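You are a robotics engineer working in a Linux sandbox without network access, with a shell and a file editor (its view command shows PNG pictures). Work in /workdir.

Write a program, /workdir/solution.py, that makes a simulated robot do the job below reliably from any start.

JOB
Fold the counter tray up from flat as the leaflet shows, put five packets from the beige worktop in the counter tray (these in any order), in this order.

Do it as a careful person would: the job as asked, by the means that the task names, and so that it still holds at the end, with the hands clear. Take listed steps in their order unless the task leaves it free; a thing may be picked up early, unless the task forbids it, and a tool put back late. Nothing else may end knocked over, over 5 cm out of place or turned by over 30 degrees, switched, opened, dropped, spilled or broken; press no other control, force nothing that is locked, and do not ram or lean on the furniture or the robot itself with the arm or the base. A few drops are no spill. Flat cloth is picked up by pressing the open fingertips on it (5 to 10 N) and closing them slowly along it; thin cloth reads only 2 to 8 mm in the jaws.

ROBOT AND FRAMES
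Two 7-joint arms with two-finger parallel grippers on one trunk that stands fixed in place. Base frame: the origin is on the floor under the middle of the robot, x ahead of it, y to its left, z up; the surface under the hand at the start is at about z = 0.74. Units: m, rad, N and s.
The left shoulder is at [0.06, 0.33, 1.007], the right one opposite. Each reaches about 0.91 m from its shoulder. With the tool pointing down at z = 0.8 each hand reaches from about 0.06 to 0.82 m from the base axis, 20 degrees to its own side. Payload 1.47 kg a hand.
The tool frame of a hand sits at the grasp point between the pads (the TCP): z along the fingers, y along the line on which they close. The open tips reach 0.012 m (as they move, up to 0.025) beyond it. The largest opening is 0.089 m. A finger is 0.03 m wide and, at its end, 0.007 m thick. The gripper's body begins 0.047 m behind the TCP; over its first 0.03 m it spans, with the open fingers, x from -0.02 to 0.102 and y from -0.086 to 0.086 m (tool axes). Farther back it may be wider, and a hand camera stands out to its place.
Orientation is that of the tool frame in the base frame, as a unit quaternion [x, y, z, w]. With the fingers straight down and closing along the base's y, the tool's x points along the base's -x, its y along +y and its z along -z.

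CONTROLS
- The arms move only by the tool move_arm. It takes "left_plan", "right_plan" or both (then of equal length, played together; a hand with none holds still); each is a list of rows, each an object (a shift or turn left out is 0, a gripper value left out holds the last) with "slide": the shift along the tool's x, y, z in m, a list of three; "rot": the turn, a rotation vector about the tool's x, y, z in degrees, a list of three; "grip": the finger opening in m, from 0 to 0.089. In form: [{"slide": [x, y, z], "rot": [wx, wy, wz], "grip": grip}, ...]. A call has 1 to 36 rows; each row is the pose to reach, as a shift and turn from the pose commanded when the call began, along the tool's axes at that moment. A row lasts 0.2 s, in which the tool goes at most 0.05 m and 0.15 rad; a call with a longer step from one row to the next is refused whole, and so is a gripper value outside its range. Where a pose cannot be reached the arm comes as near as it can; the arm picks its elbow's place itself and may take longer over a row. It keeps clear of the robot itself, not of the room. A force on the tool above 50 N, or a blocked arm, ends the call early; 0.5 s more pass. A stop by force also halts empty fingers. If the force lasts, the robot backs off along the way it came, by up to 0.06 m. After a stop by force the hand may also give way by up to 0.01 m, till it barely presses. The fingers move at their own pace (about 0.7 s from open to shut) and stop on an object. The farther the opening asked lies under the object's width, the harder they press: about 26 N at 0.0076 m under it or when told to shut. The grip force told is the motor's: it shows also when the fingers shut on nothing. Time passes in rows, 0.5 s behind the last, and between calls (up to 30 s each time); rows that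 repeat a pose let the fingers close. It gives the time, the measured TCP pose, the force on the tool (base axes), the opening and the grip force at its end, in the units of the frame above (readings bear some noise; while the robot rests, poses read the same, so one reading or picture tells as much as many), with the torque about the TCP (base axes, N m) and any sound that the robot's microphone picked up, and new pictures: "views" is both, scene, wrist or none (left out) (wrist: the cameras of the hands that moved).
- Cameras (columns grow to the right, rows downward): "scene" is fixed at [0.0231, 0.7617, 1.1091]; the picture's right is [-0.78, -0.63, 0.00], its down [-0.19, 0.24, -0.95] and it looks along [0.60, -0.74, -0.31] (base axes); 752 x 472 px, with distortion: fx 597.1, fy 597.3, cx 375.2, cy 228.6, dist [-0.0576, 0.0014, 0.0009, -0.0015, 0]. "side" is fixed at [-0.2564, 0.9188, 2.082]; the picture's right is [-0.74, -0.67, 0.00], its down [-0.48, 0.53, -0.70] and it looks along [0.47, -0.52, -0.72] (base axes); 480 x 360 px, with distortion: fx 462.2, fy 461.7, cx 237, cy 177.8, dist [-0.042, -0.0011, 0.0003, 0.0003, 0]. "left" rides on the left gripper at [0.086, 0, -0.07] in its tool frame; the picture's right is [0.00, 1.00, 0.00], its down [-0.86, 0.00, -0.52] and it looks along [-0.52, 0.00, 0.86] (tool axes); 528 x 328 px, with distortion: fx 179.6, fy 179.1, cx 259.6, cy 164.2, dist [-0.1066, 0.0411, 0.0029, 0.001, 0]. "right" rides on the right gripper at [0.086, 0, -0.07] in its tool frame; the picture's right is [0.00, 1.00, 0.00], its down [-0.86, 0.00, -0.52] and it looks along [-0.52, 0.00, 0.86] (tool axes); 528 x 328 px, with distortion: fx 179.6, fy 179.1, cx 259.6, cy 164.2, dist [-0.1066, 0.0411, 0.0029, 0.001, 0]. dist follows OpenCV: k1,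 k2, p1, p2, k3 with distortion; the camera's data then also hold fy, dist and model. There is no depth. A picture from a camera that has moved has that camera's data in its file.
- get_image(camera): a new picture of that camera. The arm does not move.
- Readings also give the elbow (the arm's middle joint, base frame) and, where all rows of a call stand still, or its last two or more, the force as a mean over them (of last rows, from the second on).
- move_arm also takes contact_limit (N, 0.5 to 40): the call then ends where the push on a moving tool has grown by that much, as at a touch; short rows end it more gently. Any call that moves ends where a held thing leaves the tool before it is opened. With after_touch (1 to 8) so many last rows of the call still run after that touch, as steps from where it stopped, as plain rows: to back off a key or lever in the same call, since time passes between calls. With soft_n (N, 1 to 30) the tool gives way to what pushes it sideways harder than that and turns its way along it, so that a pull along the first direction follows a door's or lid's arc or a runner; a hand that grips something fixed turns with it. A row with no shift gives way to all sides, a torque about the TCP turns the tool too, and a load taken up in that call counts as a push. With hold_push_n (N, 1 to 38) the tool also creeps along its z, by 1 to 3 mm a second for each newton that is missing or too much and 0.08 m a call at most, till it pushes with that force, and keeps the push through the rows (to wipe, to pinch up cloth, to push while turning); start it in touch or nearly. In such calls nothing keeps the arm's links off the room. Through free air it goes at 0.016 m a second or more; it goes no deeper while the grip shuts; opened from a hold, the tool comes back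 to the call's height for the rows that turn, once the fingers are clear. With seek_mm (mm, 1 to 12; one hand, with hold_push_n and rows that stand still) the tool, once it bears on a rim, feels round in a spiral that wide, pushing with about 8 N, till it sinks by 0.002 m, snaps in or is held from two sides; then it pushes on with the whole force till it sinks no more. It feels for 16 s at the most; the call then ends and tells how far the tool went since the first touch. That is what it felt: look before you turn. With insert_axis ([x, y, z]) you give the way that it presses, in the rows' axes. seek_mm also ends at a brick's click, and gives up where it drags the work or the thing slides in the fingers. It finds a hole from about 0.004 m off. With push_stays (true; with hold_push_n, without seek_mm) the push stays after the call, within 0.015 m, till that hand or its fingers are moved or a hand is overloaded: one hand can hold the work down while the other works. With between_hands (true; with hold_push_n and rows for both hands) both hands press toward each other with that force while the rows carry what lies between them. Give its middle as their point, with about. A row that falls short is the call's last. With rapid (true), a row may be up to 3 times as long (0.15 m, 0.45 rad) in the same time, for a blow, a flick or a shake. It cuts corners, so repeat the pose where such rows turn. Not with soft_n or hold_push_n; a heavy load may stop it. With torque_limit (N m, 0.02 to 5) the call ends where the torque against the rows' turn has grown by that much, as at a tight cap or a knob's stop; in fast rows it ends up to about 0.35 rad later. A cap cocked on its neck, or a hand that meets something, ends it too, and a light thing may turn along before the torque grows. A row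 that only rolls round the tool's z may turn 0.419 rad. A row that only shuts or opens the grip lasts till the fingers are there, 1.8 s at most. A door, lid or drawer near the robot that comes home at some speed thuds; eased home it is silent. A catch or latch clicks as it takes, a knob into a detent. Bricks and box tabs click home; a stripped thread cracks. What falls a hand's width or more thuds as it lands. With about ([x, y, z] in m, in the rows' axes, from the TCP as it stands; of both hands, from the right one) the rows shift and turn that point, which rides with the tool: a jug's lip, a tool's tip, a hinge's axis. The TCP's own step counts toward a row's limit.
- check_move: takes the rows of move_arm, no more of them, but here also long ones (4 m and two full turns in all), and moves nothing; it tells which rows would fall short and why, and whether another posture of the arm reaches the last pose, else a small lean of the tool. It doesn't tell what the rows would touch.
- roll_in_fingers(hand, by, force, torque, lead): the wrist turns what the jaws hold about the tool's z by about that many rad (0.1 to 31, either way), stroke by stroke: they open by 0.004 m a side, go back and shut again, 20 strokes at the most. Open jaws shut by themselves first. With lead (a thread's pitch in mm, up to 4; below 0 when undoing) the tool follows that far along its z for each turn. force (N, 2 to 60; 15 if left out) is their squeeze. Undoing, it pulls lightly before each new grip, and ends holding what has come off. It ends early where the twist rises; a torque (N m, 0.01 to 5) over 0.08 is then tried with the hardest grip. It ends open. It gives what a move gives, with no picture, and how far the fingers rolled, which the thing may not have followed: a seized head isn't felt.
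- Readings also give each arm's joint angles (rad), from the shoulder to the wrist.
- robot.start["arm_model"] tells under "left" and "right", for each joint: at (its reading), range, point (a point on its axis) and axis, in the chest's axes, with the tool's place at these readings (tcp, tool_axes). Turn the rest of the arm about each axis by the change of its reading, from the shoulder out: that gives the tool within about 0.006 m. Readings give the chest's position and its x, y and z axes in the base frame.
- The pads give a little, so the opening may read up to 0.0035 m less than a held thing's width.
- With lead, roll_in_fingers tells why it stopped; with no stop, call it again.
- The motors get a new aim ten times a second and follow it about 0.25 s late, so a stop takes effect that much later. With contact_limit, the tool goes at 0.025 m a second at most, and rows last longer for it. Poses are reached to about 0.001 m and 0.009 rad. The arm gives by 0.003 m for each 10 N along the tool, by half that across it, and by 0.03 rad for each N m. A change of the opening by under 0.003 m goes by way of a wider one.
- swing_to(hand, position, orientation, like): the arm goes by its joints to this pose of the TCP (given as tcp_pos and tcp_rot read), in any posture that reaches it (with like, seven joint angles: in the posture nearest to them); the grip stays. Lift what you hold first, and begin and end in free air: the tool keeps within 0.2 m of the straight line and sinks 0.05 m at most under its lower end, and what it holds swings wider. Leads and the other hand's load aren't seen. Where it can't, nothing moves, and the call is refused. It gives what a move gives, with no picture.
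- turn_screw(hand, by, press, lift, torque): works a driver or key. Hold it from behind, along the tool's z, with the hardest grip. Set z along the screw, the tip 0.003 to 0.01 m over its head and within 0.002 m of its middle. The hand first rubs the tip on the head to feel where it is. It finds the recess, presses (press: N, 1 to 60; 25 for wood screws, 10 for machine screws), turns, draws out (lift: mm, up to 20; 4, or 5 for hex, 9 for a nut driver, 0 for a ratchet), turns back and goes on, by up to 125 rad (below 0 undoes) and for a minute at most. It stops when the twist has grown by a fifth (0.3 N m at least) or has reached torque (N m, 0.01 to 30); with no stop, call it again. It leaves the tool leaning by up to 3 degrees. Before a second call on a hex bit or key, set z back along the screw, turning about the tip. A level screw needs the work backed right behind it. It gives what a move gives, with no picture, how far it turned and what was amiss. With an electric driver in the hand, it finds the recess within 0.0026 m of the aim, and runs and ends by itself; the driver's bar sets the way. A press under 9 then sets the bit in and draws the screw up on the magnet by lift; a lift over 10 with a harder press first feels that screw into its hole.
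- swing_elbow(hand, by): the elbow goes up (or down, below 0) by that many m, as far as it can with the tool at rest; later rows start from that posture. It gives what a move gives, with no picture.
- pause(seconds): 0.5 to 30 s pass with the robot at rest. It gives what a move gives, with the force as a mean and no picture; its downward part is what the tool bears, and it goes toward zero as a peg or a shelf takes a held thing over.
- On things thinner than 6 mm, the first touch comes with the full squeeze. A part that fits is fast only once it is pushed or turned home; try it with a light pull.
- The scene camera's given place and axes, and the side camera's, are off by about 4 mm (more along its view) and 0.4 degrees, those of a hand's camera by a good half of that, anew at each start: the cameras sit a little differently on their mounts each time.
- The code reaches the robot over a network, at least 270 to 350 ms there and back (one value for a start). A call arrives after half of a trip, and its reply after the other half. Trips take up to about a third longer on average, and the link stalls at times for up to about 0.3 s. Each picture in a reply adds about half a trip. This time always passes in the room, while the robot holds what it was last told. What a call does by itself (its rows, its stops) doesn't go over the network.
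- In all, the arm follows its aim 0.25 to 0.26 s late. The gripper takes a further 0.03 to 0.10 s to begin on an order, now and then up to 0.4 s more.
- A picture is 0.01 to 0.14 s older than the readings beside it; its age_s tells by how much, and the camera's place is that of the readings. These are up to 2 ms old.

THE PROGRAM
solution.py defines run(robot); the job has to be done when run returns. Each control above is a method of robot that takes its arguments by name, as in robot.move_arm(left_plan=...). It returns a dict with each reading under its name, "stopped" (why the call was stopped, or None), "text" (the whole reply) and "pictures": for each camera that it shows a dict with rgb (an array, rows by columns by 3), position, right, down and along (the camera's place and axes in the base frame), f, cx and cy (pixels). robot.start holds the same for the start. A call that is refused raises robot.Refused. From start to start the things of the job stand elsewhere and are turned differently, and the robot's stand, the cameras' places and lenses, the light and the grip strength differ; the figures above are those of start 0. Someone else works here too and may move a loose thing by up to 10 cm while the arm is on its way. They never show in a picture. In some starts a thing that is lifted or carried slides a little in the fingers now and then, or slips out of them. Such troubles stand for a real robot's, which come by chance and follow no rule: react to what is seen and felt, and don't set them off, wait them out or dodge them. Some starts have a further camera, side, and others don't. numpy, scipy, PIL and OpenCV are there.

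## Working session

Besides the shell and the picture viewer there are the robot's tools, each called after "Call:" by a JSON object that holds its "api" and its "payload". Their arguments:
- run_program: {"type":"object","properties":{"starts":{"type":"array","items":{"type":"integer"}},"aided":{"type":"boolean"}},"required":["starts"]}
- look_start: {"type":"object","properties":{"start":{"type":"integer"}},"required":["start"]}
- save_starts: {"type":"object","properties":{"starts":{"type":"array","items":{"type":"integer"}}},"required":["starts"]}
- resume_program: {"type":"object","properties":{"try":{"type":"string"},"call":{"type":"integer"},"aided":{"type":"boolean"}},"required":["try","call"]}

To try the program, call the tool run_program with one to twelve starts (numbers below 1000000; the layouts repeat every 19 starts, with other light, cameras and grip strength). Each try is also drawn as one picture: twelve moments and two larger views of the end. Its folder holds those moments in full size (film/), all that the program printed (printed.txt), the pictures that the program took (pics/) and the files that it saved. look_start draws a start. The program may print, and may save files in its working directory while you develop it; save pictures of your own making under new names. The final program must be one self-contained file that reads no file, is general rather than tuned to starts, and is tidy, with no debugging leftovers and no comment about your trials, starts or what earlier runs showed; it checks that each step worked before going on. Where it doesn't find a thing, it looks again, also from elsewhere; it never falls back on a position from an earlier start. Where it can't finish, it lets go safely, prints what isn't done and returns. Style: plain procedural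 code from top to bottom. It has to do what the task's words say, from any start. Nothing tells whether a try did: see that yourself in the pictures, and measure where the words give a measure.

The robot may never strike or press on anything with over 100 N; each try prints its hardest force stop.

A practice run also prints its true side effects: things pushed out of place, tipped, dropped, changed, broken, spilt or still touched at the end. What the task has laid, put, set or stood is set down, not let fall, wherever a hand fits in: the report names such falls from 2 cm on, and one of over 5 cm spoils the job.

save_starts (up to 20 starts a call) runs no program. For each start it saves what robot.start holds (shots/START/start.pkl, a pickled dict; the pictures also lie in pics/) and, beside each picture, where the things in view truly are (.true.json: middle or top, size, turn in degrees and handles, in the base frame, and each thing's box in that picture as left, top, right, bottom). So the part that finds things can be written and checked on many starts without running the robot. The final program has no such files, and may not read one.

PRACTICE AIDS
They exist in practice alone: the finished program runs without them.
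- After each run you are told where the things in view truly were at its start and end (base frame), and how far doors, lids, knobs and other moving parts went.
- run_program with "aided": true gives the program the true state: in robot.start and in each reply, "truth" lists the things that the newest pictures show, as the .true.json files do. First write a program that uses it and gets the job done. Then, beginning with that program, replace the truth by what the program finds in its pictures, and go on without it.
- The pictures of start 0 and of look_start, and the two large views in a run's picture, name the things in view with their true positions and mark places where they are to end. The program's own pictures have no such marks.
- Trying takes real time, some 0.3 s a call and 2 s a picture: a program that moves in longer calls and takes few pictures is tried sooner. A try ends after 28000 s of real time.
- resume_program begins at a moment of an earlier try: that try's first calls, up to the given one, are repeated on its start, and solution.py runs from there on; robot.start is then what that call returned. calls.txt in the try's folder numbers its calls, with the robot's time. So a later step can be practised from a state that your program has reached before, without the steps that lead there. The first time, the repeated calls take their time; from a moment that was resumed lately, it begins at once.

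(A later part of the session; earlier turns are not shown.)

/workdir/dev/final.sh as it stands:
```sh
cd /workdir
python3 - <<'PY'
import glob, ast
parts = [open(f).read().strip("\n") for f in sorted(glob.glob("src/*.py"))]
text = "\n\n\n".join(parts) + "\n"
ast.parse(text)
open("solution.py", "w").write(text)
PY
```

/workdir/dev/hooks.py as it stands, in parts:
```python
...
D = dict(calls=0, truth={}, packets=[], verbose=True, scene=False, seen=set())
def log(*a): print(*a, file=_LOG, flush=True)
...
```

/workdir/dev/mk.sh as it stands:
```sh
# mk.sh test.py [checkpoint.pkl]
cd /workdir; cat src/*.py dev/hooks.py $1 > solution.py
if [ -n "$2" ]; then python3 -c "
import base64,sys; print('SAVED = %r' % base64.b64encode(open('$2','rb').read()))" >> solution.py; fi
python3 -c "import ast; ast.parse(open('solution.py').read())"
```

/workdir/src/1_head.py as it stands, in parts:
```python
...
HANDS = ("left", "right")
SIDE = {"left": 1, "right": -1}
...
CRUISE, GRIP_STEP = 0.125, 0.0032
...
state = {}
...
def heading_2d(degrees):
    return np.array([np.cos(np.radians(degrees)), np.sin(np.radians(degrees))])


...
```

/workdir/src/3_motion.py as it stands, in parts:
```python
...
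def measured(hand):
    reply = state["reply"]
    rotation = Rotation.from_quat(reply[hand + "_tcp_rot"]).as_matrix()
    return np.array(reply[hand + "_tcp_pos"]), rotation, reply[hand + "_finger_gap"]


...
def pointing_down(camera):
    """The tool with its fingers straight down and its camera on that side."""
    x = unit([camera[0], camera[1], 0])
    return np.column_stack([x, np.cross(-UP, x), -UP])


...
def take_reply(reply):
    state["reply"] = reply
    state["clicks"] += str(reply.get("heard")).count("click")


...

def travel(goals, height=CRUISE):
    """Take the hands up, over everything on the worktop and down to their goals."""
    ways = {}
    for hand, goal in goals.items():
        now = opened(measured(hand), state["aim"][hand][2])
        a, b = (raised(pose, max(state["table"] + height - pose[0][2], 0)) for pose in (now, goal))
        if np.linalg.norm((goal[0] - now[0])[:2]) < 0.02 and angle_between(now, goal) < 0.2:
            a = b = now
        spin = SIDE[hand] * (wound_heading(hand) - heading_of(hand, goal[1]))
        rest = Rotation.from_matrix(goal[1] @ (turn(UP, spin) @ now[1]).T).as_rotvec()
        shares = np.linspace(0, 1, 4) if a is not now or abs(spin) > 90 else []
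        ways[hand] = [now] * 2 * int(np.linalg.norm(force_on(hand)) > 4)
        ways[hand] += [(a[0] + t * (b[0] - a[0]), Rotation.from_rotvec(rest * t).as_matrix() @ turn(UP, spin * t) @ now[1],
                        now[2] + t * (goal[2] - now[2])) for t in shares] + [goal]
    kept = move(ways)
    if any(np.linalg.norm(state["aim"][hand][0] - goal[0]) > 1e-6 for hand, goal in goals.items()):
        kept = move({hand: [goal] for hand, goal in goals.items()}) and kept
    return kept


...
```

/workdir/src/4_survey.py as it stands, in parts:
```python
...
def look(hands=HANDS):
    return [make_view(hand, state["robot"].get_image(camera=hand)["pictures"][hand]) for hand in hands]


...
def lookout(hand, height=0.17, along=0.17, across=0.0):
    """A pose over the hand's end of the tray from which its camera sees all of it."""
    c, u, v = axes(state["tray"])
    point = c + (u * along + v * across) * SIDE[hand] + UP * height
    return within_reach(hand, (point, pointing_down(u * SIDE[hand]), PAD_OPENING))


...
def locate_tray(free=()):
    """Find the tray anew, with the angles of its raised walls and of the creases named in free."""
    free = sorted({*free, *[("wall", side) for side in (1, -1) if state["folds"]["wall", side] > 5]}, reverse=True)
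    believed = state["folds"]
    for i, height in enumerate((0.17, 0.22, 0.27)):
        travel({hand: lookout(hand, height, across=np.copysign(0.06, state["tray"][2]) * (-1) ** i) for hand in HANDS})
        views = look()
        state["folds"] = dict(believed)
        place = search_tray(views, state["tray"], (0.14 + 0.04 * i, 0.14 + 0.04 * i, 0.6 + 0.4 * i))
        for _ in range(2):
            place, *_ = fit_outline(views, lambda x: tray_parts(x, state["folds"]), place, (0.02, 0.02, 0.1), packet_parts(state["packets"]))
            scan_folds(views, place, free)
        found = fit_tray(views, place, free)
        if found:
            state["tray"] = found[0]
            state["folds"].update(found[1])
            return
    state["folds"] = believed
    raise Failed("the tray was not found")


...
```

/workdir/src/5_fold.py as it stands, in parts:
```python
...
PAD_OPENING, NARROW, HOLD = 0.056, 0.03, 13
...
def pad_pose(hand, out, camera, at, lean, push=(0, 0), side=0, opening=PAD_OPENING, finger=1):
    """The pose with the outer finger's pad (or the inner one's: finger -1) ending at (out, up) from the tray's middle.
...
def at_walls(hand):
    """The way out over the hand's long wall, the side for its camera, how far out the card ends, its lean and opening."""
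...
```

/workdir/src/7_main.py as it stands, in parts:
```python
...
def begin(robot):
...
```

```bash
cd /workdir && for d in runs/133_*; do echo $d; cut -c1-170 $d/log.txt; done
```

```text
runs/133_start100
start        l [  27   -5    3  119    0   66 -151] elbow [  8  32 130] r [  87  -46  -50  117  -34   95 -136] elbow [ 10 -52 124]
cam 150      l [  23   -3    0  125    0   58 -127] elbow [  9  32 130] r [  87  -38  -71  129  -39   70 -115] elbow [ 10 -50 125]
cam 75       l [ 20  -3   2 125   0  58 -53] elbow [  9  32 130] r [ 74 -23 -64 131 -23  62 -52] elbow [  8 -43 128]
cam 0        l [ 18  -3   5 125   0  58  22] elbow [  9  32 130] r [ 60 -16 -53 131 -15  59  16] elbow [  7 -39 130]
cam -90      l [ 15  -3   7 125   0  58 113] elbow [  9  31 130] r [ 46 -12 -40 132 -10  58 102] elbow [  7 -37 130]
lookout      l [ 19   4  11 123  -1  54 132] elbow [ 12  30 130] r [ 49   8 -39 120   6  55  85] elbow [ 14 -29 129]
walls left   l [ 25  43  12  69  -1  67 135] elbow [ 27  22 118] r [ 59 -10 -25 144  -1  39 113] elbow [  8 -35 130]
lookout      l [ 20   3  10 123  -1  54 132] elbow [ 12  30 130] r [ 52   8 -42 120   7  55  85] elbow [ 13 -29 129]
walls right  l [ 34  14  18 117  -8  43 159] elbow [ 15  25 128] r [ 45  39 -28  80  25  70  90] elbow [ 23 -19 121]
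lookout      l [ 20   3  10 123  -1  54 132] elbow [ 12  30 130] r [ 49   8 -39 120   6  54  85] elbow [ 14 -29 129]
      REACH left hand out of reach, approached as far as the arm can: row 1
time: 26.1
      REACH right hand out of reach, approached as far as the arm can: row 1
time: 27.2
elbow up     l [ 20   4  10 123  -1  54 132] elbow [ 12  30 129] r [ 49   8 -39 120   6  54  85] elbow [ 14 -29 129]
lookout      l [ 20   4  10 123  -1  54 132] elbow [ 12  30 129] r [ 49   8 -39 120   6  54  85] elbow [ 14 -29 129]
walls left   l [ 25  43  11  69   0  67 135] elbow [ 27  22 119] r [ 63 -11 -29 144  -2  39 114] elbow [  8 -35 130]
lookout      l [ 21   3   9 123  -1  54 132] elbow [ 12  30 130] r [ 50   8 -40 120   6  54  85] elbow [ 14 -29 129]
walls right  l [ 35  13  17 117  -8  43 158] elbow [ 15  25 128] r [ 45  39 -30  80  26  71  90] elbow [ 23 -19 120]
lookout      l [ 21   3   9 123  -1  54 132] elbow [ 12  30 130] r [ 50   8 -40 119   6  55  85] elbow [ 14 -29 129]
runs/133_start112
start        l [ 125  -35  -93  103  -36   77 -140] elbow [ 20  44 125] r [  82  -29  -47  116  -21   86 -140] elbow [  8 -45 128]
cam 150      l [ 110  -26  -80  124  -28   64 -105] elbow [ 15  42 127] r [  73  -23  -64  131  -23   62 -127] elbow [  8 -43 129]
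cam 75       l [ 96 -10 -71 125 -11  59 -44] elbow [ 11  36 130] r [ 59 -15 -52 131 -14  59 -60] elbow [  7 -39 130]
cam 0        l [ 83  -6 -59 125  -6  58  27] elbow [ 10  34 130] r [ 46 -12 -40 131  -9  58  11] elbow [  7 -37 130]
cam -90      l [ 75  -5 -51 125  -5  58 116] elbow [ 10  33 130] r [ 36 -11 -30 131  -6  58 100] elbow [  7 -36 131]
lookout      l [ 76   5 -47 122   5  54 127] elbow [ 11  28 130] r [ 39   6 -28 120   4  54  87] elbow [ 14 -30 129]
walls left   l [ 54  48 -35  69  34  73 118] elbow [ 23  15 117] r [ 53  -9 -19 144   1  39 112] elbow [  7 -34 130]
lookout      l [ 83   5 -54 123   5  54 128] elbow [ 11  28 129] r [ 41   7 -30 120   5  54  86] elbow [ 14 -30 129]
walls right  l [ 93  17 -43 118  14  43 144] elbow [  9  21 128] r [ 39  37 -20  81  20  69  93] elbow [ 24 -21 121]
lookout      l [ 80   5 -51 123   5  54 127] elbow [ 11  28 129] r [ 41   7 -32 120   5  54  86] elbow [ 14 -30 129]
      REACH left hand out of reach, approached as far as the arm can: row 1
time: 25.9
      REACH right hand out of reach, approached as far as the arm can: row 1
time: 27.0
elbow up     l [ 80   5 -51 123   5  54 127] elbow [ 11  28 129] r [ 41   7 -32 120   5  54  86] elbow [ 14 -30 129]
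lookout      l [ 80   5 -51 123   5  54 127] elbow [ 11  28 129] r [ 41   7 -32 120   5  54  86] elbow [ 14 -30 129]
walls left   l [ 54  48 -36  68  36  73 118] elbow [ 23  15 117] r [ 51 -10 -17 144   2  39 111] elbow [  7 -34 130]
lookout      l [ 85   5 -56 123   6  54 127] elbow [ 11  28 130] r [ 39   7 -29 119   4  54  86] elbow [ 14 -30 129]
walls right  l [ 95  18 -45 117  16  44 142] elbow [  9  20 128] r [ 40  37 -22  81  21  69  92] elbow [ 24 -21 121]
lookout      l [ 83   6 -54 123   6  54 127] elbow [ 11  28 130] r [ 41   7 -31 120   4  55  87] elbow [ 14 -30 129]
runs/133_start3
start        l [ -94   47  109  121  -45   82 -149] elbow [ 10  54 122] r [  38  -12    1  111    0   81 -141] elbow [  5 -33 130]
cam 150      l [ -69   28  100  124  -31   65 -103] elbow [ 15  43 127] r [  22  -10  -17  132   -3   58 -144] elbow [  6 -34 130]
cam 75       l [-81  12 107 125 -13  59 -42] elbow [ 12  36 130] r [ 16  -9 -11 131  -2  58 -69] elbow [  7 -34 130]
cam 0        l [-90   8 115 125  -8  58  29] elbow [ 11  35 130] r [  9 -10  -5 132  -1  58   5] elbow [  7 -33 130]
cam -90      l [-98   6 122 125  -6  58 118] elbow [ 10  34 130] r [  2 -10   2 132   1  58  93] elbow [  6 -33 131]
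lookout      l [-98  -6 127 123   6  54 127] elbow [ 11  28 130] r [  6   6   6 119  -1  55  90] elbow [ 14 -32 129]
walls left   l [-126  -49  143   67   36   74  118] elbow [ 23  15 117] r [ 17 -10  17 144  10  40 105] elbow [  5 -32 131]
lookout      l [-94  -6 123 123   6  54 127] elbow [ 11  28 130] r [  6   6   6 120  -1  54  91] elbow [ 14 -32 129]
walls right  l [-86 -17 136 117  16  44 143] elbow [  9  20 128] r [ 17  35  11  82   1  66 104] elbow [ 26 -26 122]
lookout      l [-93  -7 122 122   7  54 126] elbow [ 11  27 129] r [  6   6   5 119  -1  55  91] elbow [ 14 -32 129]
      REACH left hand out of reach, approached as far as the arm can: row 1
time: 28.0
      REACH right hand out of reach, approached as far as the arm can: row 1
time: 29.1
elbow up     l [-93  -7 122 123   7  54 126] elbow [ 11  27 129] r [  6   6   5 119  -1  55  91] elbow [ 14 -32 129]
lookout      l [-93  -7 122 123   7  54 126] elbow [ 11  27 129] r [  6   6   5 119  -1  55  91] elbow [ 14 -32 129]
walls left   l [-125  -49  141   68   37   74  117] elbow [ 23  14 117] r [ 17 -10  17 144  10  40 105] elbow [  6 -32 130]
lookout      l [-94  -5 123 123   6  54 127] elbow [ 11  27 130] r [  6   6   5 120   0  54  90] elbow [ 14 -32 129]
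walls right  l [-86 -17 136 118  15  43 143] elbow [  9  20 128] r [ 17  35  10  81   1  66 104] elbow [ 26 -26 122]
lookout      l [-94  -7 122 123   7  54 126] elbow [ 11  27 129] r [  7   6   4 120  -1  54  90] elbow [ 14 -32 129]
```

```bash
cd /workdir && python3 - <<'EOF'
p='src/3_motion.py'; s=open(p).read()
old='''def travel(goals, height=CRUISE):'''
new='''def unwind(hand):
    """With the upper arm upright, the first and third joints can wind up against each other. Undo that in place."""
    first, second, third, *rest = state["reply"][hand + "_joint angles"]
    if abs(third) > 0.9:
        position, rotation, _ = state["aim"][hand]
        orientation = Rotation.from_matrix(rotation).as_quat().tolist()
        like = [first + third, float(second * np.cos(third)), 0.0, *rest]
        with contextlib.suppress(state["robot"].Refused):
            take_reply(state["robot"].swing_to(hand=hand, position=position.tolist(), orientation=orientation, like=like))


def travel(goals, height=CRUISE):'''
assert old in s; open(p,'w').write(s.replace(old,new))
EOF
cat > dev/t.py <<'EOF'
D['verbose']=False
def J(tag):
    r=state['reply']
    log(tag.ljust(12), *['%s %s elbow %s e %s' % (h[0], np.round(np.degrees(r[h+'_joint angles'])).astype(int), np.round(np.array(r[h+'_elbow'])*100).astype(int), np.round((measured(h)[0]-state['aim'][h][0])*1000,1)) for h in HANDS])
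def run(robot):
    begin(robot); J('start')
    state['tray']=np.array([0.5,-0.07,0.2]); 
    x,y=0.47,-0.07
    for camera in (150, 75, 0, -90):
        travel({hand: (np.array([x, y + side * 0.23, 0.94]), pointing_down(heading_2d(-side * camera)), PAD_OPENING) for hand, side in SIDE.items()}); J('cam %d'%camera)
    for k in range(3):
        travel({hand: lookout(hand) for hand in HANDS}); J('lookout')
        if k:
            for h in HANDS:
                n=D['calls']; t=state['reply']['time']; unwind(h)
                if D['calls']>n: log(t, state['reply']['text'][:200].split('\n')[:2])
            J('unwound')
        for state['back'] in HANDS:
            try:
                travel({hand: pad_pose(hand,*at_walls(hand)[:2],(0.137,0.12),4.5,side=6) for hand in HANDS}); J('walls '+state['back'])
            except Failed as e: J('fail')
            travel({hand: lookout(hand) for hand in HANDS}); J('lookout')
EOF
sh dev/mk.sh dev/t.py
```

```text
(no output)
```

Call:
{"api": "run_program", "payload": {"starts": [112,3], "aided": true}}

```text
start 112: the program ran to its end; ended at 55 s after 26 calls; force stops 0; side effects: none; picture: runs/134_start112/film.png
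truly, at the start (base frame, m): counter tray middle [0.522, -0.101, 0.741], turned -83.0 degrees; packet middle [0.662, 0.278, 0.76], turned -122.0 degrees; counter tray inside top [0.526, -0.101, 0.743], turned -83.0 degrees; packet middle [0.495, -0.452, 0.76], turned -83.0 degrees; packet middle [0.689, -0.425, 0.76], turned -98.0 degrees; packet middle [0.424, 0.224, 0.76], turned -64.0 degrees; packet middle [0.507, 0.244, 0.76], turned -77.0 degrees; counter tray left inner wall middle [0.494, 0.136, 0.741], turned to 0.0 degrees (shut 90.0, open 0.0); counter tray left wall top middle [0.498, 0.107, 0.741], turned to 0.0 degrees (shut 90.0, open 0.0); counter tray left back ear middle [0.602, 0.094, 0.741], turned to 0.0 degrees (shut 90.0, open 0.0); counter tray left outer wall middle [0.501, 0.078, 0.741], turned to 0.0 degrees (shut 90.0, open 0.0); counter tray left front ear middle [0.4, 0.07, 0.741], turned to 0.0 degrees (shut 90.0, open 0.0); counter tray front wall middle [0.42, -0.113, 0.741], turned to 0.0 degrees (shut 90.0, open 0.0); counter tray right front ear middle [0.443, -0.296, 0.741], turned to 0.0 degrees (shut 90.0, open 0.0); counter tray right outer wall middle [0.544, -0.28, 0.741], turned to 0.0 degrees (shut 90.0, open 0.0); counter tray right wall top middle [0.547, -0.31, 0.741], turned to 0.0 degrees (shut 90.0, open 0.0)
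truly, at the end (base frame, m): counter tray middle [0.522, -0.101, 0.741], turned -83.0 degrees; packet middle [0.662, 0.278, 0.76], turned -122.0 degrees; counter tray inside top [0.526, -0.101, 0.743], turned -83.0 degrees; packet middle [0.495, -0.452, 0.76], turned -83.0 degrees; packet middle [0.689, -0.425, 0.76], turned -98.0 degrees; packet middle [0.424, 0.224, 0.76], turned -64.0 degrees; packet middle [0.507, 0.244, 0.76], turned -77.0 degrees; counter tray left wall top middle [0.498, 0.107, 0.741], turned to 0.0 degrees (shut 90.0, open 0.0); counter tray left outer wall middle [0.501, 0.078, 0.741], turned to 0.0 degrees (shut 90.0, open 0.0); counter tray left inner wall middle [0.494, 0.136, 0.741], turned to 0.0 degrees (shut 90.0, open 0.0); counter tray right outer wall middle [0.544, -0.28, 0.741], turned to 0.0 degrees (shut 90.0, open 0.0); counter tray left front ear middle [0.4, 0.07, 0.741], turned to 0.0 degrees (shut 90.0, open 0.0); counter tray right wall top middle [0.547, -0.31, 0.741], turned to 0.0 degrees (shut 90.0, open 0.0); counter tray right inner wall middle [0.551, -0.339, 0.741], turned to 0.0 degrees (shut 90.0, open 0.0); counter tray right front ear middle [0.443, -0.296, 0.741], turned to 0.0 degrees (shut 90.0, open 0.0); counter tray right back ear middle [0.645, -0.272, 0.741], turned to 0.0 degrees (shut 90.0, open 0.0)
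truly, parts that move: counter tray left inner wall turns from 90 (shut) to 0 (open) degrees: 0 at the start, 0 to 0 on the way, 0 at the end; counter tray left wall top turns from 90 (shut) to 0 (open) degrees: 0 at the start, 0 to 0 on the way, 0 at the end; counter tray left back ear turns from 90 (shut) to 0 (open) degrees: 0 at the start, 0 to 0 on the way, 0 at the end; counter tray left outer wall turns from 90 (shut) to 0 (open) degrees: 0 at the start, 0 to 0 on the way, 0 at the end; counter tray left front ear turns from 90 (shut) to 0 (open) degrees: 0 at the start, 0 to 0 on the way, 0 at the end; counter tray front wall turns from 90 (shut) to 0 (open) degrees: 0 at the start, 0 to 0 on the way, 0 at the end; counter tray right front ear turns from 90 (shut) to 0 (open) degrees: 0 at the start, 0 to 0 on the way, 0 at the end; counter tray right outer wall turns from 90 (shut) to 0 (open) degrees: 0 at the start, 0 to 0 on the way, 0 at the end

start 3: the program ran to its end; ended at 54 s after 22 calls; force stops 0; side effects: none; picture: runs/134_start3/film.png
truly, at the start (base frame, m): counter tray middle [0.597, 0.04, 0.741], turned -113.0 degrees; packet middle [0.455, 0.416, 0.76], turned -97.0 degrees; counter tray inside top [0.6, 0.039, 0.743], turned -113.0 degrees; packet middle [0.553, 0.356, 0.76], turned -106.0 degrees; packet middle [0.565, -0.295, 0.76], turned -85.0 degrees; packet middle [0.472, -0.268, 0.76], turned -111.0 degrees; packet middle [0.695, 0.38, 0.76], turned -88.0 degrees; counter tray left front ear middle [0.574, 0.25, 0.741], turned to 0.0 degrees (shut 90.0, open 0.0); counter tray left inner wall middle [0.689, 0.261, 0.741], turned to 0.0 degrees (shut 90.0, open 0.0); counter tray left wall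 top middle [0.677, 0.234, 0.741], turned to 0.0 degrees (shut 90.0, open 0.0); counter tray left outer wall middle [0.666, 0.206, 0.741], turned to 0.0 degrees (shut 90.0, open 0.0); counter tray right front ear middle [0.432, -0.091, 0.741], turned to 0.0 degrees (shut 90.0, open 0.0); counter tray front wall middle [0.501, 0.08, 0.741], turned to 0.0 degrees (shut 90.0, open 0.0); counter tray right outer wall middle [0.527, -0.126, 0.741], turned to 0.0 degrees (shut 90.0, open 0.0); counter tray right wall top middle [0.516, -0.153, 0.741], turned to 0.0 degrees (shut 90.0, open 0.0); counter tray right inner wall middle [0.505, -0.181, 0.741], turned to 0.0 degrees (shut 90.0, open 0.0)
truly, at the end (base frame, m): counter tray middle [0.597, 0.04, 0.741], turned -113.0 degrees; packet middle [0.455, 0.416, 0.76], turned -97.0 degrees; counter tray inside top [0.6, 0.039, 0.743], turned -113.0 degrees; packet middle [0.553, 0.356, 0.76], turned -106.0 degrees; packet middle [0.565, -0.295, 0.76], turned -85.0 degrees; packet middle [0.472, -0.268, 0.76], turned -111.0 degrees; packet middle [0.695, 0.38, 0.76], turned -88.0 degrees; counter tray front wall middle [0.501, 0.08, 0.741], turned to 0.0 degrees (shut 90.0, open 0.0); counter tray right inner wall middle [0.505, -0.181, 0.741], turned to 0.0 degrees (shut 90.0, open 0.0); counter tray right wall top middle [0.516, -0.153, 0.741], turned to 0.0 degrees (shut 90.0, open 0.0); counter tray right back ear middle [0.62, -0.169, 0.741], turned to 0.0 degrees (shut 90.0, open 0.0); counter tray right outer wall middle [0.527, -0.126, 0.741], turned to 0.0 degrees (shut 90.0, open 0.0); counter tray right front ear middle [0.432, -0.091, 0.741], turned to 0.0 degrees (shut 90.0, open 0.0); counter tray left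 front ear middle [0.574, 0.25, 0.741], turned to 0.0 degrees (shut 90.0, open 0.0); counter tray left outer wall middle [0.666, 0.206, 0.741], turned to 0.0 degrees (shut 90.0, open 0.0); counter tray back wall middle [0.692, 0.001, 0.741], turned to 0.0 degrees (shut 90.0, open 0.0)
truly, parts that move: counter tray left front ear turns from 90 (shut) to 0 (open) degrees: 0 at the start, 0 to 0 on the way, 0 at the end; counter tray left inner wall turns from 90 (shut) to 0 (open) degrees: 0 at the start, 0 to 0 on the way, 0 at the end; counter tray left wall top turns from 90 (shut) to 0 (open) degrees: 0 at the start, 0 to 0 on the way, 0 at the end; counter tray left outer wall turns from 90 (shut) to 0 (open) degrees: 0 at the start, 0 to 0 on the way, 0 at the end; counter tray right front ear turns from 90 (shut) to 0 (open) degrees: 0 at the start, 0 to 0 on the way, 0 at the end; counter tray front wall turns from 90 (shut) to 0 (open) degrees: 0 at the start, 0 to 0 on the way, 0 at the end; counter tray right outer wall turns from 90 (shut) to 0 (open) degrees: 0 at the start, 0 to 0 on the way, 0 at the end; counter tray right wall top turns from 90 (shut) to 0 (open) degrees: 0 at the start, 0 to 0 on the way, 0 at the end
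```

```bash
cd /workdir && for d in $(ls -d runs/* | tail -2); do echo $d; cut -c1-190 $d/log.txt | tail -n +6; done
```

```text
runs/134_start112
lookout      l [ 77   5 -48 123   5  54 128] elbow [ 11  28 130] e [-0.3  0.6  0. ] r [ 41   7 -31 120   5  54  86] elbow [ 14 -30 129] e [ 0.1 -1.   0.5]
walls left   l [ 53  48 -35  68  34  73 118] elbow [ 23  15 117] e [-1.9 -0.8  1. ] r [ 51 -10 -17 144   1  39 111] elbow [  7 -34 130] e [-0.2 -0.2  0.3]
lookout      l [ 82   6 -53 123   5  54 128] elbow [ 11  28 129] e [-1.2 -0.2  0.8] r [ 39   6 -29 120   4  54  86] elbow [ 14 -30 129] e [ 0.3 -2.   0.3]
walls right  l [ 92  17 -42 117  14  44 143] elbow [  9  20 128] e [-1.  -1.4 -0.1] r [ 40  37 -21  81  21  68  93] elbow [ 24 -21 121] e [-0.1 -0.1 -1.8]
lookout      l [ 80   5 -51 123   5  54 127] elbow [ 11  28 129] e [-1.3  0.2  1.1] r [ 41   7 -31 120   5  54  86] elbow [ 14 -30 129] e [-0.4 -0.7 -1. ]
lookout      l [ 80   5 -51 123   5  54 127] elbow [ 11  28 129] e [-1.5  0.1  1. ] r [ 41   7 -31 120   5  54  86] elbow [ 14 -30 129] e [-0.1 -0.3 -1. ]
unwound      l [ 80   5 -51 123   5  54 127] elbow [ 11  28 129] e [-1.5  0.1  1. ] r [ 41   7 -31 120   5  54  86] elbow [ 14 -30 129] e [-0.1 -0.3 -1. ]
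walls left   l [ 54  48 -36  68  35  73 118] elbow [ 23  15 117] e [-0.4  0.6 -0.3] r [ 50 -10 -17 144   2  39 111] elbow [  7 -34 131] e [-0.8 -0.4  0.1]
lookout      l [ 84   6 -55 123   6  54 127] elbow [ 11  28 130] e [-0.5  1.1 -0.8] r [ 38   6 -28 120   4  55  87] elbow [ 14 -30 129] e [-2. -1.  1.]
walls right  l [ 94  17 -44 117  15  44 143] elbow [  9  20 128] e [-1.8 -0.3  0.5] r [ 40  37 -22  81  21  69  93] elbow [ 24 -21 121] e [ 0.6 -0.2 -0.1]
lookout      l [ 81   6 -52 123   6  54 127] elbow [ 11  28 130] e [-0.4 -0.1 -0.3] r [ 41   7 -31 120   5  54  86] elbow [ 14 -30 129] e [-0.5 -1.8 -0.1]
lookout      l [ 81   6 -52 123   6  54 127] elbow [ 11  28 130] e [-0.5 -0.3 -0.4] r [ 41   7 -31 120   5  54  86] elbow [ 14 -30 129] e [-0.1 -1.6 -0.1]
39.0 ['time: 41.1', 'left_tcp_pos: [0.4667, 0.0972, 0.91]']
unwound      l [ 32   3  -3 123   0  54 131] elbow [ 12  29 130] e [0.5 0.6 0. ] r [ 41   7 -31 120   5  54  86] elbow [ 14 -30 129] e [ 0.  -1.5  0. ]
walls left   l [ 32  43   0  69   8  67 131] elbow [ 26  20 119] e [ 0.8 -0.9  1.1] r [ 51 -10 -17 144   2  39 111] elbow [  7 -34 131] e [-0.2 -0.4 -0.4]
lookout      l [ 33   3  -3 123   0  54 131] elbow [ 12  29 129] e [ 0.2 -0.1  0.4] r [ 39   7 -28 119   3  55  87] elbow [ 14 -30 129] e [-0.2  0.8  0.5]
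walls right  l [ 46  13   7 117  -4  43 156] elbow [ 14  24 128] e [ 1.3 -0.1 -0.2] r [ 41  37 -23  81  21  69  93] elbow [ 24 -20 121] e [-0.3  0.5 -0.3]
lookout      l [ 32   4  -2 122   0  54 132] elbow [ 12  29 130] e [ 0.3 -0.  -0.7] r [ 43   7 -32 120   4  54  87] elbow [ 13 -30 130] e [-0.   0.1 -0. ]
runs/134_start3
lookout      l [-99  -6 128 123   6  54 127] elbow [ 11  28 130] e [-0.4 -0.3 -0.8] r [  6   6   6 120  -1  54  90] elbow [ 14 -32 129] e [-1.   0.  -0.2]
walls left   l [-125  -49  142   67   37   74  117] elbow [ 23  15 117] e [-0.5 -1.4 -0.7] r [ 17 -10  17 144  10  40 105] elbow [  5 -32 131] e [-2.8  0.9  0.5]
lookout      l [-96  -6 125 123   6  54 127] elbow [ 11  28 130] e [-1.2  0.5  0.2] r [  6   6   6 120  -1  55  90] elbow [ 14 -32 129] e [-0.4 -0.4  0.1]
walls right  l [-86 -17 137 117  15  43 143] elbow [  9  20 128] e [-2.  -1.  -1.7] r [ 17  36  10  82   1  66 104] elbow [ 26 -26 122] e [-0.4 -1.5 -0.7]
lookout      l [-94  -7 122 122   7  54 126] elbow [ 11  27 129] e [ 0.4 -1.4 -1. ] r [  6   6   5 119  -1  55  90] elbow [ 14 -32 129] e [0.1 0.5 0.6]
lookout      l [-94  -7 122 122   7  54 126] elbow [ 11  27 130] e [ 0.3 -1.4 -1. ] r [  6   6   5 119  -1  55  90] elbow [ 14 -32 129] e [0.1 0.4 0.6]
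27.9 ['time: 31.5', 'left_tcp_pos: [0.4664, 0.0974, 0.9097]']
unwound      l [ 31   4  -1 122   0  54 131] elbow [ 12  30 130] e [ 0.2  0.8 -0.3] r [  6   6   5 119  -1  55  90] elbow [ 14 -32 129] e [0.  0.5 0.6]
walls left   l [ 31  43   2  69   7  67 132] elbow [ 26  20 119] e [-0.5 -2.2 -2.1] r [ 18 -10  16 144  10  40 105] elbow [  6 -32 130] e [-0.1  0.2 -0.7]
lookout      l [ 32   3  -2 122   0  54 131] elbow [ 12  30 129] e [ 0.2 -0.1  2.3] r [  6   6   5 119  -1  55  90] elbow [ 14 -32 129] e [ 0.3 -0.5  1.5]
walls right  l [ 45  13   8 117  -5  43 157] elbow [ 14  24 128] e [-0.9 -1.   0.4] r [ 17  35  10  82   1  66 104] elbow [ 26 -26 122] e [-0.4  0.9 -0.6]
lookout      l [ 30   4   0 123   0  53 131] elbow [ 12  29 130] e [-0.2 -0.7 -1.7] r [  7   6   4 120   0  54  90] elbow [ 14 -31 129] e [-0.2 -1.6  0.4]
lookout      l [ 30   4   0 123   0  53 132] elbow [ 12  29 129] e [-0.2 -0.6 -2.7] r [  7   6   4 120  -1  54  90] elbow [ 14 -31 129] e [ 0.1 -1.3  0.3]
unwound      l [ 30   4   0 123   0  53 132] elbow [ 12  29 129] e [-0.2 -0.6 -2.7] r [  7   6   4 120  -1  54  90] elbow [ 14 -31 129] e [ 0.1 -1.3  0.3]
walls left   l [ 30  43   2  69   7  67 131] elbow [ 26  21 119] e [ 0.5  0.8 -0.8] r [ 19 -10  16 144  10  40 105] elbow [  6 -31 131] e [-2.4  0.7 -0.9]
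lookout      l [ 31   4  -1 123   0  53 131] elbow [ 12  30 130] e [ 1.5  0.3 -1.2] r [  7   6   4 120  -1  54  90] elbow [ 14 -32 130] e [ 0.4 -0.5 -0.2]
walls right  l [ 44  13   8 118  -5  43 157] elbow [ 14  24 128] e [-0.6  0.8  1. ] r [ 18  35   9  82   2  66 103] elbow [ 26 -26 122] e [-0.8 -1.8  0.3]
lookout      l [ 30   3   0 123   0  54 132] elbow [ 12  29 130] e [-1.6  0.9 -1.5] r [  8   6   3 119  -1  55  90] elbow [ 14 -32 129] e [0.6 0.1 2. ]
```

```bash
cd /workdir && python3 - <<'EOF'
p='src/3_motion.py'; s=open(p).read()
s=s.replace("abs(third) > 0.9","abs(third) > 0.8"); open(p,'w').write(s)
p='src/4_survey.py'; s=open(p).read()
old='''(-1) ** i) for hand in HANDS})
        views = look()
'''
new='''(-1) ** i) for hand in HANDS})
        for hand in HANDS:
            unwind(hand)
        views = look()
'''
assert old in s; open(p,'w').write(s.replace(old,new))
EOF
cp -r src src_bak12; sh dev/final.sh; diff dev/clean_129.py solution.py
```

```text
180c180,182
<     view["ground"] = ((np.abs(a - 0.03) < 0.13) & (b > -0.085) & (b < 0.25) & (rgb[..., 1] > 45)).astype(np.float32)
---
>     beige = (np.abs(a - 0.03) < 0.13) & (b > -0.085) & (b < 0.25) & (rgb[..., 1] > 45)
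>     # Small beige flecks are the flutes in the card's cut edge, not worktop.
>     view["ground"] = cv2.morphologyEx(beige.astype(np.float32), cv2.MORPH_OPEN, np.ones((5, 5)))
555a558,568
> def unwind(hand):
>     """With the upper arm upright, the first and third joints can wind up against each other. Undo that in place."""
>     first, second, third, *rest = state["reply"][hand + "_joint angles"]
>     if abs(third) > 0.8:
>         position, rotation, _ = state["aim"][hand]
>         orientation = Rotation.from_matrix(rotation).as_quat().tolist()
>         like = [first + third, float(second * np.cos(third)), 0.0, *rest]
>         with contextlib.suppress(state["robot"].Refused):
>             take_reply(state["robot"].swing_to(hand=hand, position=position.tolist(), orientation=orientation, like=like))
> 
> 
625c638,640
<     bare = np.max([sample(view["ground"], project(view, grid)) for view in views], axis=0) > 0.5
---
>     votes = sum(sample(view["ground"], project(view, grid)) > 0.5 for view in views)
>     # A pale finger pad can pass for worktop in one picture, so near the front edge two have to agree.
>     bare = votes >= np.where(grid[..., 0] < state["tray"][0] - 0.05, 2, 1)
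680a696,697
>         for hand in HANDS:
>             unwind(hand)
697,698c714,719
<     """Look once more just before a touch, and follow a small shift of the tray."""
<     found = fit_tray(look(hands), state["tray"])
---
>     """Look once more just before a touch, from higher up if need be, and follow a small shift of the tray."""
>     poses = {hand: state["aim"][hand] for hand in hands}
>     found = plain = fit_tray(look(hands), state["tray"])
>     if not plain:
>         move({hand: [within_reach(hand, raised(pose, 0.06))] for hand, pose in poses.items()})
>         found = fit_tray(look(hands), state["tray"])
700a722,723
>     if not plain:
>         move({hand: [pose] for hand, pose in poses.items()})
```

Call:
{"api": "run_program", "payload": {"starts": [200,201,202,203,204,205,206,207,208,209]}}

```text
start 200: the program ran to its end; ended at 750 s after 350 calls; force stops 0; side effects: none; picture: runs/135_start200/film.png
truly, at the start (base frame, m): counter tray middle [0.509, -0.016, 0.741], turned 104.0 degrees; packet middle [0.417, 0.362, 0.76], turned -96.0 degrees; counter tray inside top [0.505, -0.016, 0.743], turned 104.0 degrees; packet middle [0.512, 0.327, 0.76], turned -85.0 degrees; packet middle [0.624, -0.371, 0.76], turned -84.0 degrees; packet middle [0.706, 0.231, 0.76], turned -80.0 degrees; packet middle [0.433, -0.336, 0.76], turned -100.0 degrees; counter tray right wall top middle [0.46, 0.188, 0.741], turned to 0.0 degrees (shut 90.0, open 0.0); counter tray right outer wall middle [0.467, 0.159, 0.741], turned to 0.0 degrees (shut 90.0, open 0.0); counter tray right inner wall middle [0.453, 0.217, 0.741], turned to 0.0 degrees (shut 90.0, open 0.0); counter tray right back ear middle [0.367, 0.14,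 0.741], turned to 0.0 degrees (shut 90.0, open 0.0); counter tray right front ear middle [0.565, 0.187, 0.741], turned to 0.0 degrees (shut 90.0, open 0.0); counter tray left back ear middle [0.453, -0.219, 0.741], turned to 0.0 degrees (shut 90.0, open 0.0); counter tray left outer wall middle [0.551, -0.191, 0.741], turned to 0.0 degrees (shut 90.0, open 0.0); counter tray back wall middle [0.409, -0.04, 0.741], turned to 0.0 degrees (shut 90.0, open 0.0); counter tray left wall top middle [0.558, -0.22, 0.741], turned to 0.0 degrees (shut 90.0, open 0.0)
truly, at the end (base frame, m): counter tray middle [0.495, -0.015, 0.741], turned 106.0 degrees; packet middle [0.483, -0.066, 0.763], turned 20.0 degrees; counter tray inside top [0.491, -0.016, 0.743], turned 106.0 degrees; packet middle [0.524, -0.009, 0.763], turned -165.0 degrees; packet middle [0.455, 0.023, 0.763], turned -164.0 degrees; packet middle [0.547, -0.1, 0.763], turned 16.0 degrees; packet middle [0.495, 0.086, 0.763], turned -164.0 degrees; counter tray right wall top middle [0.453, 0.129, 0.794], turned to 94.4 degrees (shut 90.0, open 0.0); counter tray left wall top middle [0.537, -0.159, 0.794], turned to 94.1 degrees (shut 90.0, open 0.0); counter tray right outer wall middle [0.452, 0.133, 0.768], turned to 89.5 degrees (shut 90.0, open 0.0); counter tray left outer wall middle [0.538, -0.162, 0.768], turned to 89.5 degrees (shut 90.0, open 0.0); counter tray right inner wall middle [0.454, 0.126, 0.768], turned to 84.8 degrees (shut 90.0, open 0.0); counter tray left inner wall middle [0.536, -0.156, 0.768], turned to 85.1 degrees (shut 90.0, open 0.0); counter tray right back ear middle [0.411, 0.117, 0.769], turned to 89.6 degrees (shut 90.0, open 0.0); counter tray right front ear middle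 [0.494, 0.141, 0.767], turned to 89.6 degrees (shut 90.0, open 0.0); counter tray left back ear middle [0.495, -0.171, 0.769], turned to 89.6 degrees (shut 90.0, open 0.0)
truly, parts that move: counter tray right wall top turns from 90 (shut) to 0 (open) degrees: 0 at the start, 0 to 97.9 on the way, 94.4 at the end; counter tray right outer wall turns from 90 (shut) to 0 (open) degrees: 0 at the start, -0.1 to 92.4 on the way, 89.5 at the end; counter tray right inner wall turns from 90 (shut) to 0 (open) degrees: 0 at the start, 0 to 108.9 on the way, 84.8 at the end; counter tray right back ear turns from 90 (shut) to 0 (open) degrees: 0 at the start, -19.7 to 152.5 on the way, 89.6 at the end; counter tray right front ear turns from 90 (shut) to 0 (open) degrees: 0 at the start, -27.8 to 152.5 on the way, 89.6 at the end; counter tray left back ear turns from 90 (shut) to 0 (open) degrees: 0 at the start, -19.7 to 152.4 on the way, 89.6 at the end; counter tray left outer wall turns from 90 (shut) to 0 (open) degrees: 0 at the start, 0 to 90.6 on the way, 89.5 at the end; counter tray back wall turns from 90 (shut) to 0 (open) degrees: 0 at the start, 0 to 144.7 on the way, 86.1 at the end
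The tray is folded and locked, and five packets lie in it.

start 201: the program ran to its end; ended at 805 s after 393 calls; force stops 0; side effects: none; picture: runs/135_start201/film.png
truly, at the start (base frame, m): counter tray middle [0.554, -0.014, 0.741], turned -92.0 degrees; packet middle [0.693, 0.258, 0.76], turned -98.0 degrees; counter tray inside top [0.558, -0.014, 0.743], turned -92.0 degrees; packet middle [0.473, 0.312, 0.76], turned -98.0 degrees; packet middle [0.448, -0.35, 0.76], turned -110.0 degrees; packet middle [0.69, -0.396, 0.76], turned -114.0 degrees; packet middle [0.385, 0.3, 0.76], turned -92.0 degrees; counter tray right front ear middle [0.447, -0.195, 0.741], turned to 0.0 degrees (shut 90.0, open 0.0); counter tray left front ear middle [0.457, 0.173, 0.741], turned to 0.0 degrees (shut 90.0, open 0.0); counter tray right outer wall middle [0.548, -0.194, 0.741], turned to 0.0 degrees (shut 90.0, open 0.0); counter tray right wall top middle [0.548, -0.224, 0.741], turned to 0.0 degrees (shut 90.0, open 0.0); counter tray right inner wall middle [0.547, -0.253, 0.741], turned to 0.0 degrees (shut 90.0, open 0.0); counter tray left inner wall middle [0.56, 0.225, 0.741], turned to 0.0 degrees (shut 90.0, open 0.0); counter tray left wall top middle [0.56, 0.196, 0.741], turned to 0.0 degrees (shut 90.0, open 0.0); counter tray left outer wall middle [0.559, 0.166, 0.741], turned to 0.0 degrees (shut 90.0, open 0.0); counter tray front wall middle [0.45, -0.011, 0.741], turned to 0.0 degrees (shut 90.0, open 0.0)
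truly, at the end (base frame, m): counter tray middle [0.51, 0.0, 0.741], turned -102.0 degrees; packet middle [0.472, -0.04, 0.763], turned -13.0 degrees; counter tray inside top [0.514, 0.0, 0.743], turned -102.0 degrees; packet middle [0.556, 0.088, 0.763], turned 168.0 degrees; packet middle [0.538, -0.005, 0.763], turned 167.0 degrees; packet middle [0.491, 0.055, 0.763], turned 168.0 degrees; packet middle [0.519, -0.099, 0.763], turned -13.0 degrees; counter tray left wall top middle [0.542, 0.147, 0.794], turned to 94.6 degrees (shut 90.0, open 0.0); counter tray right wall top middle [0.478, -0.146, 0.794], turned to 94.8 degrees (shut 90.0, open 0.0); counter tray left outer wall middle [0.543, 0.15, 0.768], turned to 89.5 degrees (shut 90.0, open 0.0); counter tray right outer wall middle [0.477, -0.15, 0.768], turned to 89.5 degrees (shut 90.0, open 0.0); counter tray left inner wall middle [0.541, 0.143, 0.768], turned to 84.6 degrees (shut 90.0, open 0.0); counter tray right inner wall middle [0.479, -0.143, 0.768], turned to 84.5 degrees (shut 90.0, open 0.0); counter tray left front ear middle [0.5, 0.156, 0.768], turned to 89.6 degrees (shut 90.0, open 0.0); counter tray left back ear middle [0.584, 0.138, 0.768], turned to 89.6 degrees (shut 90.0, open 0.0); counter tray right back ear middle [0.52, -0.155, 0.768], turned to 89.6 degrees (shut 90.0, open 0.0)
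truly, parts that move: counter tray right front ear turns from 90 (shut) to 0 (open) degrees: 0 at the start, -25.2 to 147 on the way, 89.6 at the end; counter tray left front ear turns from 90 (shut) to 0 (open) degrees: 0 at the start, -25.2 to 149.8 on the way, 89.6 at the end; counter tray right outer wall turns from 90 (shut) to 0 (open) degrees: 0 at the start, -0.1 to 90.5 on the way, 89.5 at the end; counter tray right wall top turns from 90 (shut) to 0 (open) degrees: 0 at the start, 0 to 98.3 on the way, 94.8 at the end; counter tray right inner wall turns from 90 (shut) to 0 (open) degrees: 0 at the start, 0 to 108.4 on the way, 84.5 at the end; counter tray left inner wall turns from 90 (shut) to 0 (open) degrees: 0 at the start, 0 to 110.9 on the way, 84.6 at the end; counter tray left wall top turns from 90 (shut) to 0 (open) degrees: 0 at the start, 0 to 98.3 on the way, 94.6 at the end; counter tray left outer wall turns from 90 (shut) to 0 (open) degrees: 0 at the start, -0.1 to 91.9 on the way, 89.5 at the end
The tray is folded and locked, and five packets lie in it.

start 202: the program ran to its end; ended at 868 s after 409 calls; force stops 0; side effects: none; picture: runs/135_start202/film.png
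truly, at the start (base frame, m): counter tray middle [0.617, 0.003, 0.741], turned -95.0 degrees; packet middle [0.504, 0.363, 0.76], turned -77.0 degrees; counter tray inside top [0.621, 0.002, 0.743], turned -95.0 degrees; packet middle [0.715, -0.289, 0.76], turned -120.0 degrees; packet middle [0.499, -0.338, 0.76], turned -122.0 degrees; packet middle [0.433, 0.334, 0.76], turned -91.0 degrees; packet middle [0.768, 0.327, 0.76], turned -49.0 degrees; counter tray left front ear middle [0.531, 0.195, 0.741], turned to 0.0 degrees (shut 90.0, open 0.0); counter tray left inner wall middle [0.637, 0.241, 0.741], turned to 0.0 degrees (shut 90.0, open 0.0); counter tray left wall top middle [0.635, 0.212, 0.741], turned to 0.0 degrees (shut 90.0, open 0.0); counter tray left outer wall middle [0.632, 0.182, 0.741], turned to 0.0 degrees (shut 90.0, open 0.0); counter tray right front ear middle [0.499, -0.172, 0.741], turned to 0.0 degrees (shut 90.0, open 0.0); counter tray front wall middle [0.514, 0.012, 0.741], turned to 0.0 degrees (shut 90.0, open 0.0); counter tray left back ear middle [0.734, 0.177, 0.741], turned to 0.0 degrees (shut 90.0, open 0.0); counter tray right outer wall middle [0.601, -0.177, 0.741], turned to 0.0 degrees (shut 90.0, open 0.0); counter tray right wall top middle [0.598, -0.206, 0.741], turned to 0.0 degrees (shut 90.0, open 0.0)
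truly, at the end (base frame, m): counter tray middle [0.526, -0.02, 0.741], turned -108.0 degrees; packet middle [0.524, -0.122, 0.763], turned -18.0 degrees; counter tray inside top [0.529, -0.021, 0.743], turned -108.0 degrees; packet middle [0.483, -0.056, 0.763], turned -18.0 degrees; packet middle [0.553, -0.032, 0.763], turned 161.0 degrees; packet middle [0.513, 0.033, 0.763], turned 161.0 degrees; packet middle [0.581, 0.061, 0.763], turned 162.0 degrees; counter tray right wall top middle [0.479, -0.163, 0.794], turned to 94.6 degrees (shut 90.0, open 0.0); counter tray left wall top middle [0.572, 0.123, 0.794], turned to 94.0 degrees (shut 90.0, open 0.0); counter tray right outer wall middle [0.478, -0.166, 0.768], turned to 89.5 degrees (shut 90.0, open 0.0); counter tray left outer wall middle [0.573, 0.126, 0.768], turned to 89.5 degrees (shut 90.0, open 0.0); counter tray right inner wall middle [0.48, -0.159, 0.768], turned to 84.6 degrees (shut 90.0, open 0.0); counter tray right back ear middle [0.521, -0.176, 0.769], turned to 89.6 degrees (shut 90.0, open 0.0); counter tray left inner wall middle [0.571, 0.119, 0.768], turned to 85.2 degrees (shut 90.0, open 0.0); counter tray right front ear middle [0.437, -0.149, 0.769], turned to 89.6 degrees (shut 90.0, open 0.0); counter tray left front ear middle [0.531, 0.136, 0.769], turned to 89.6 degrees (shut 90.0, open 0.0)
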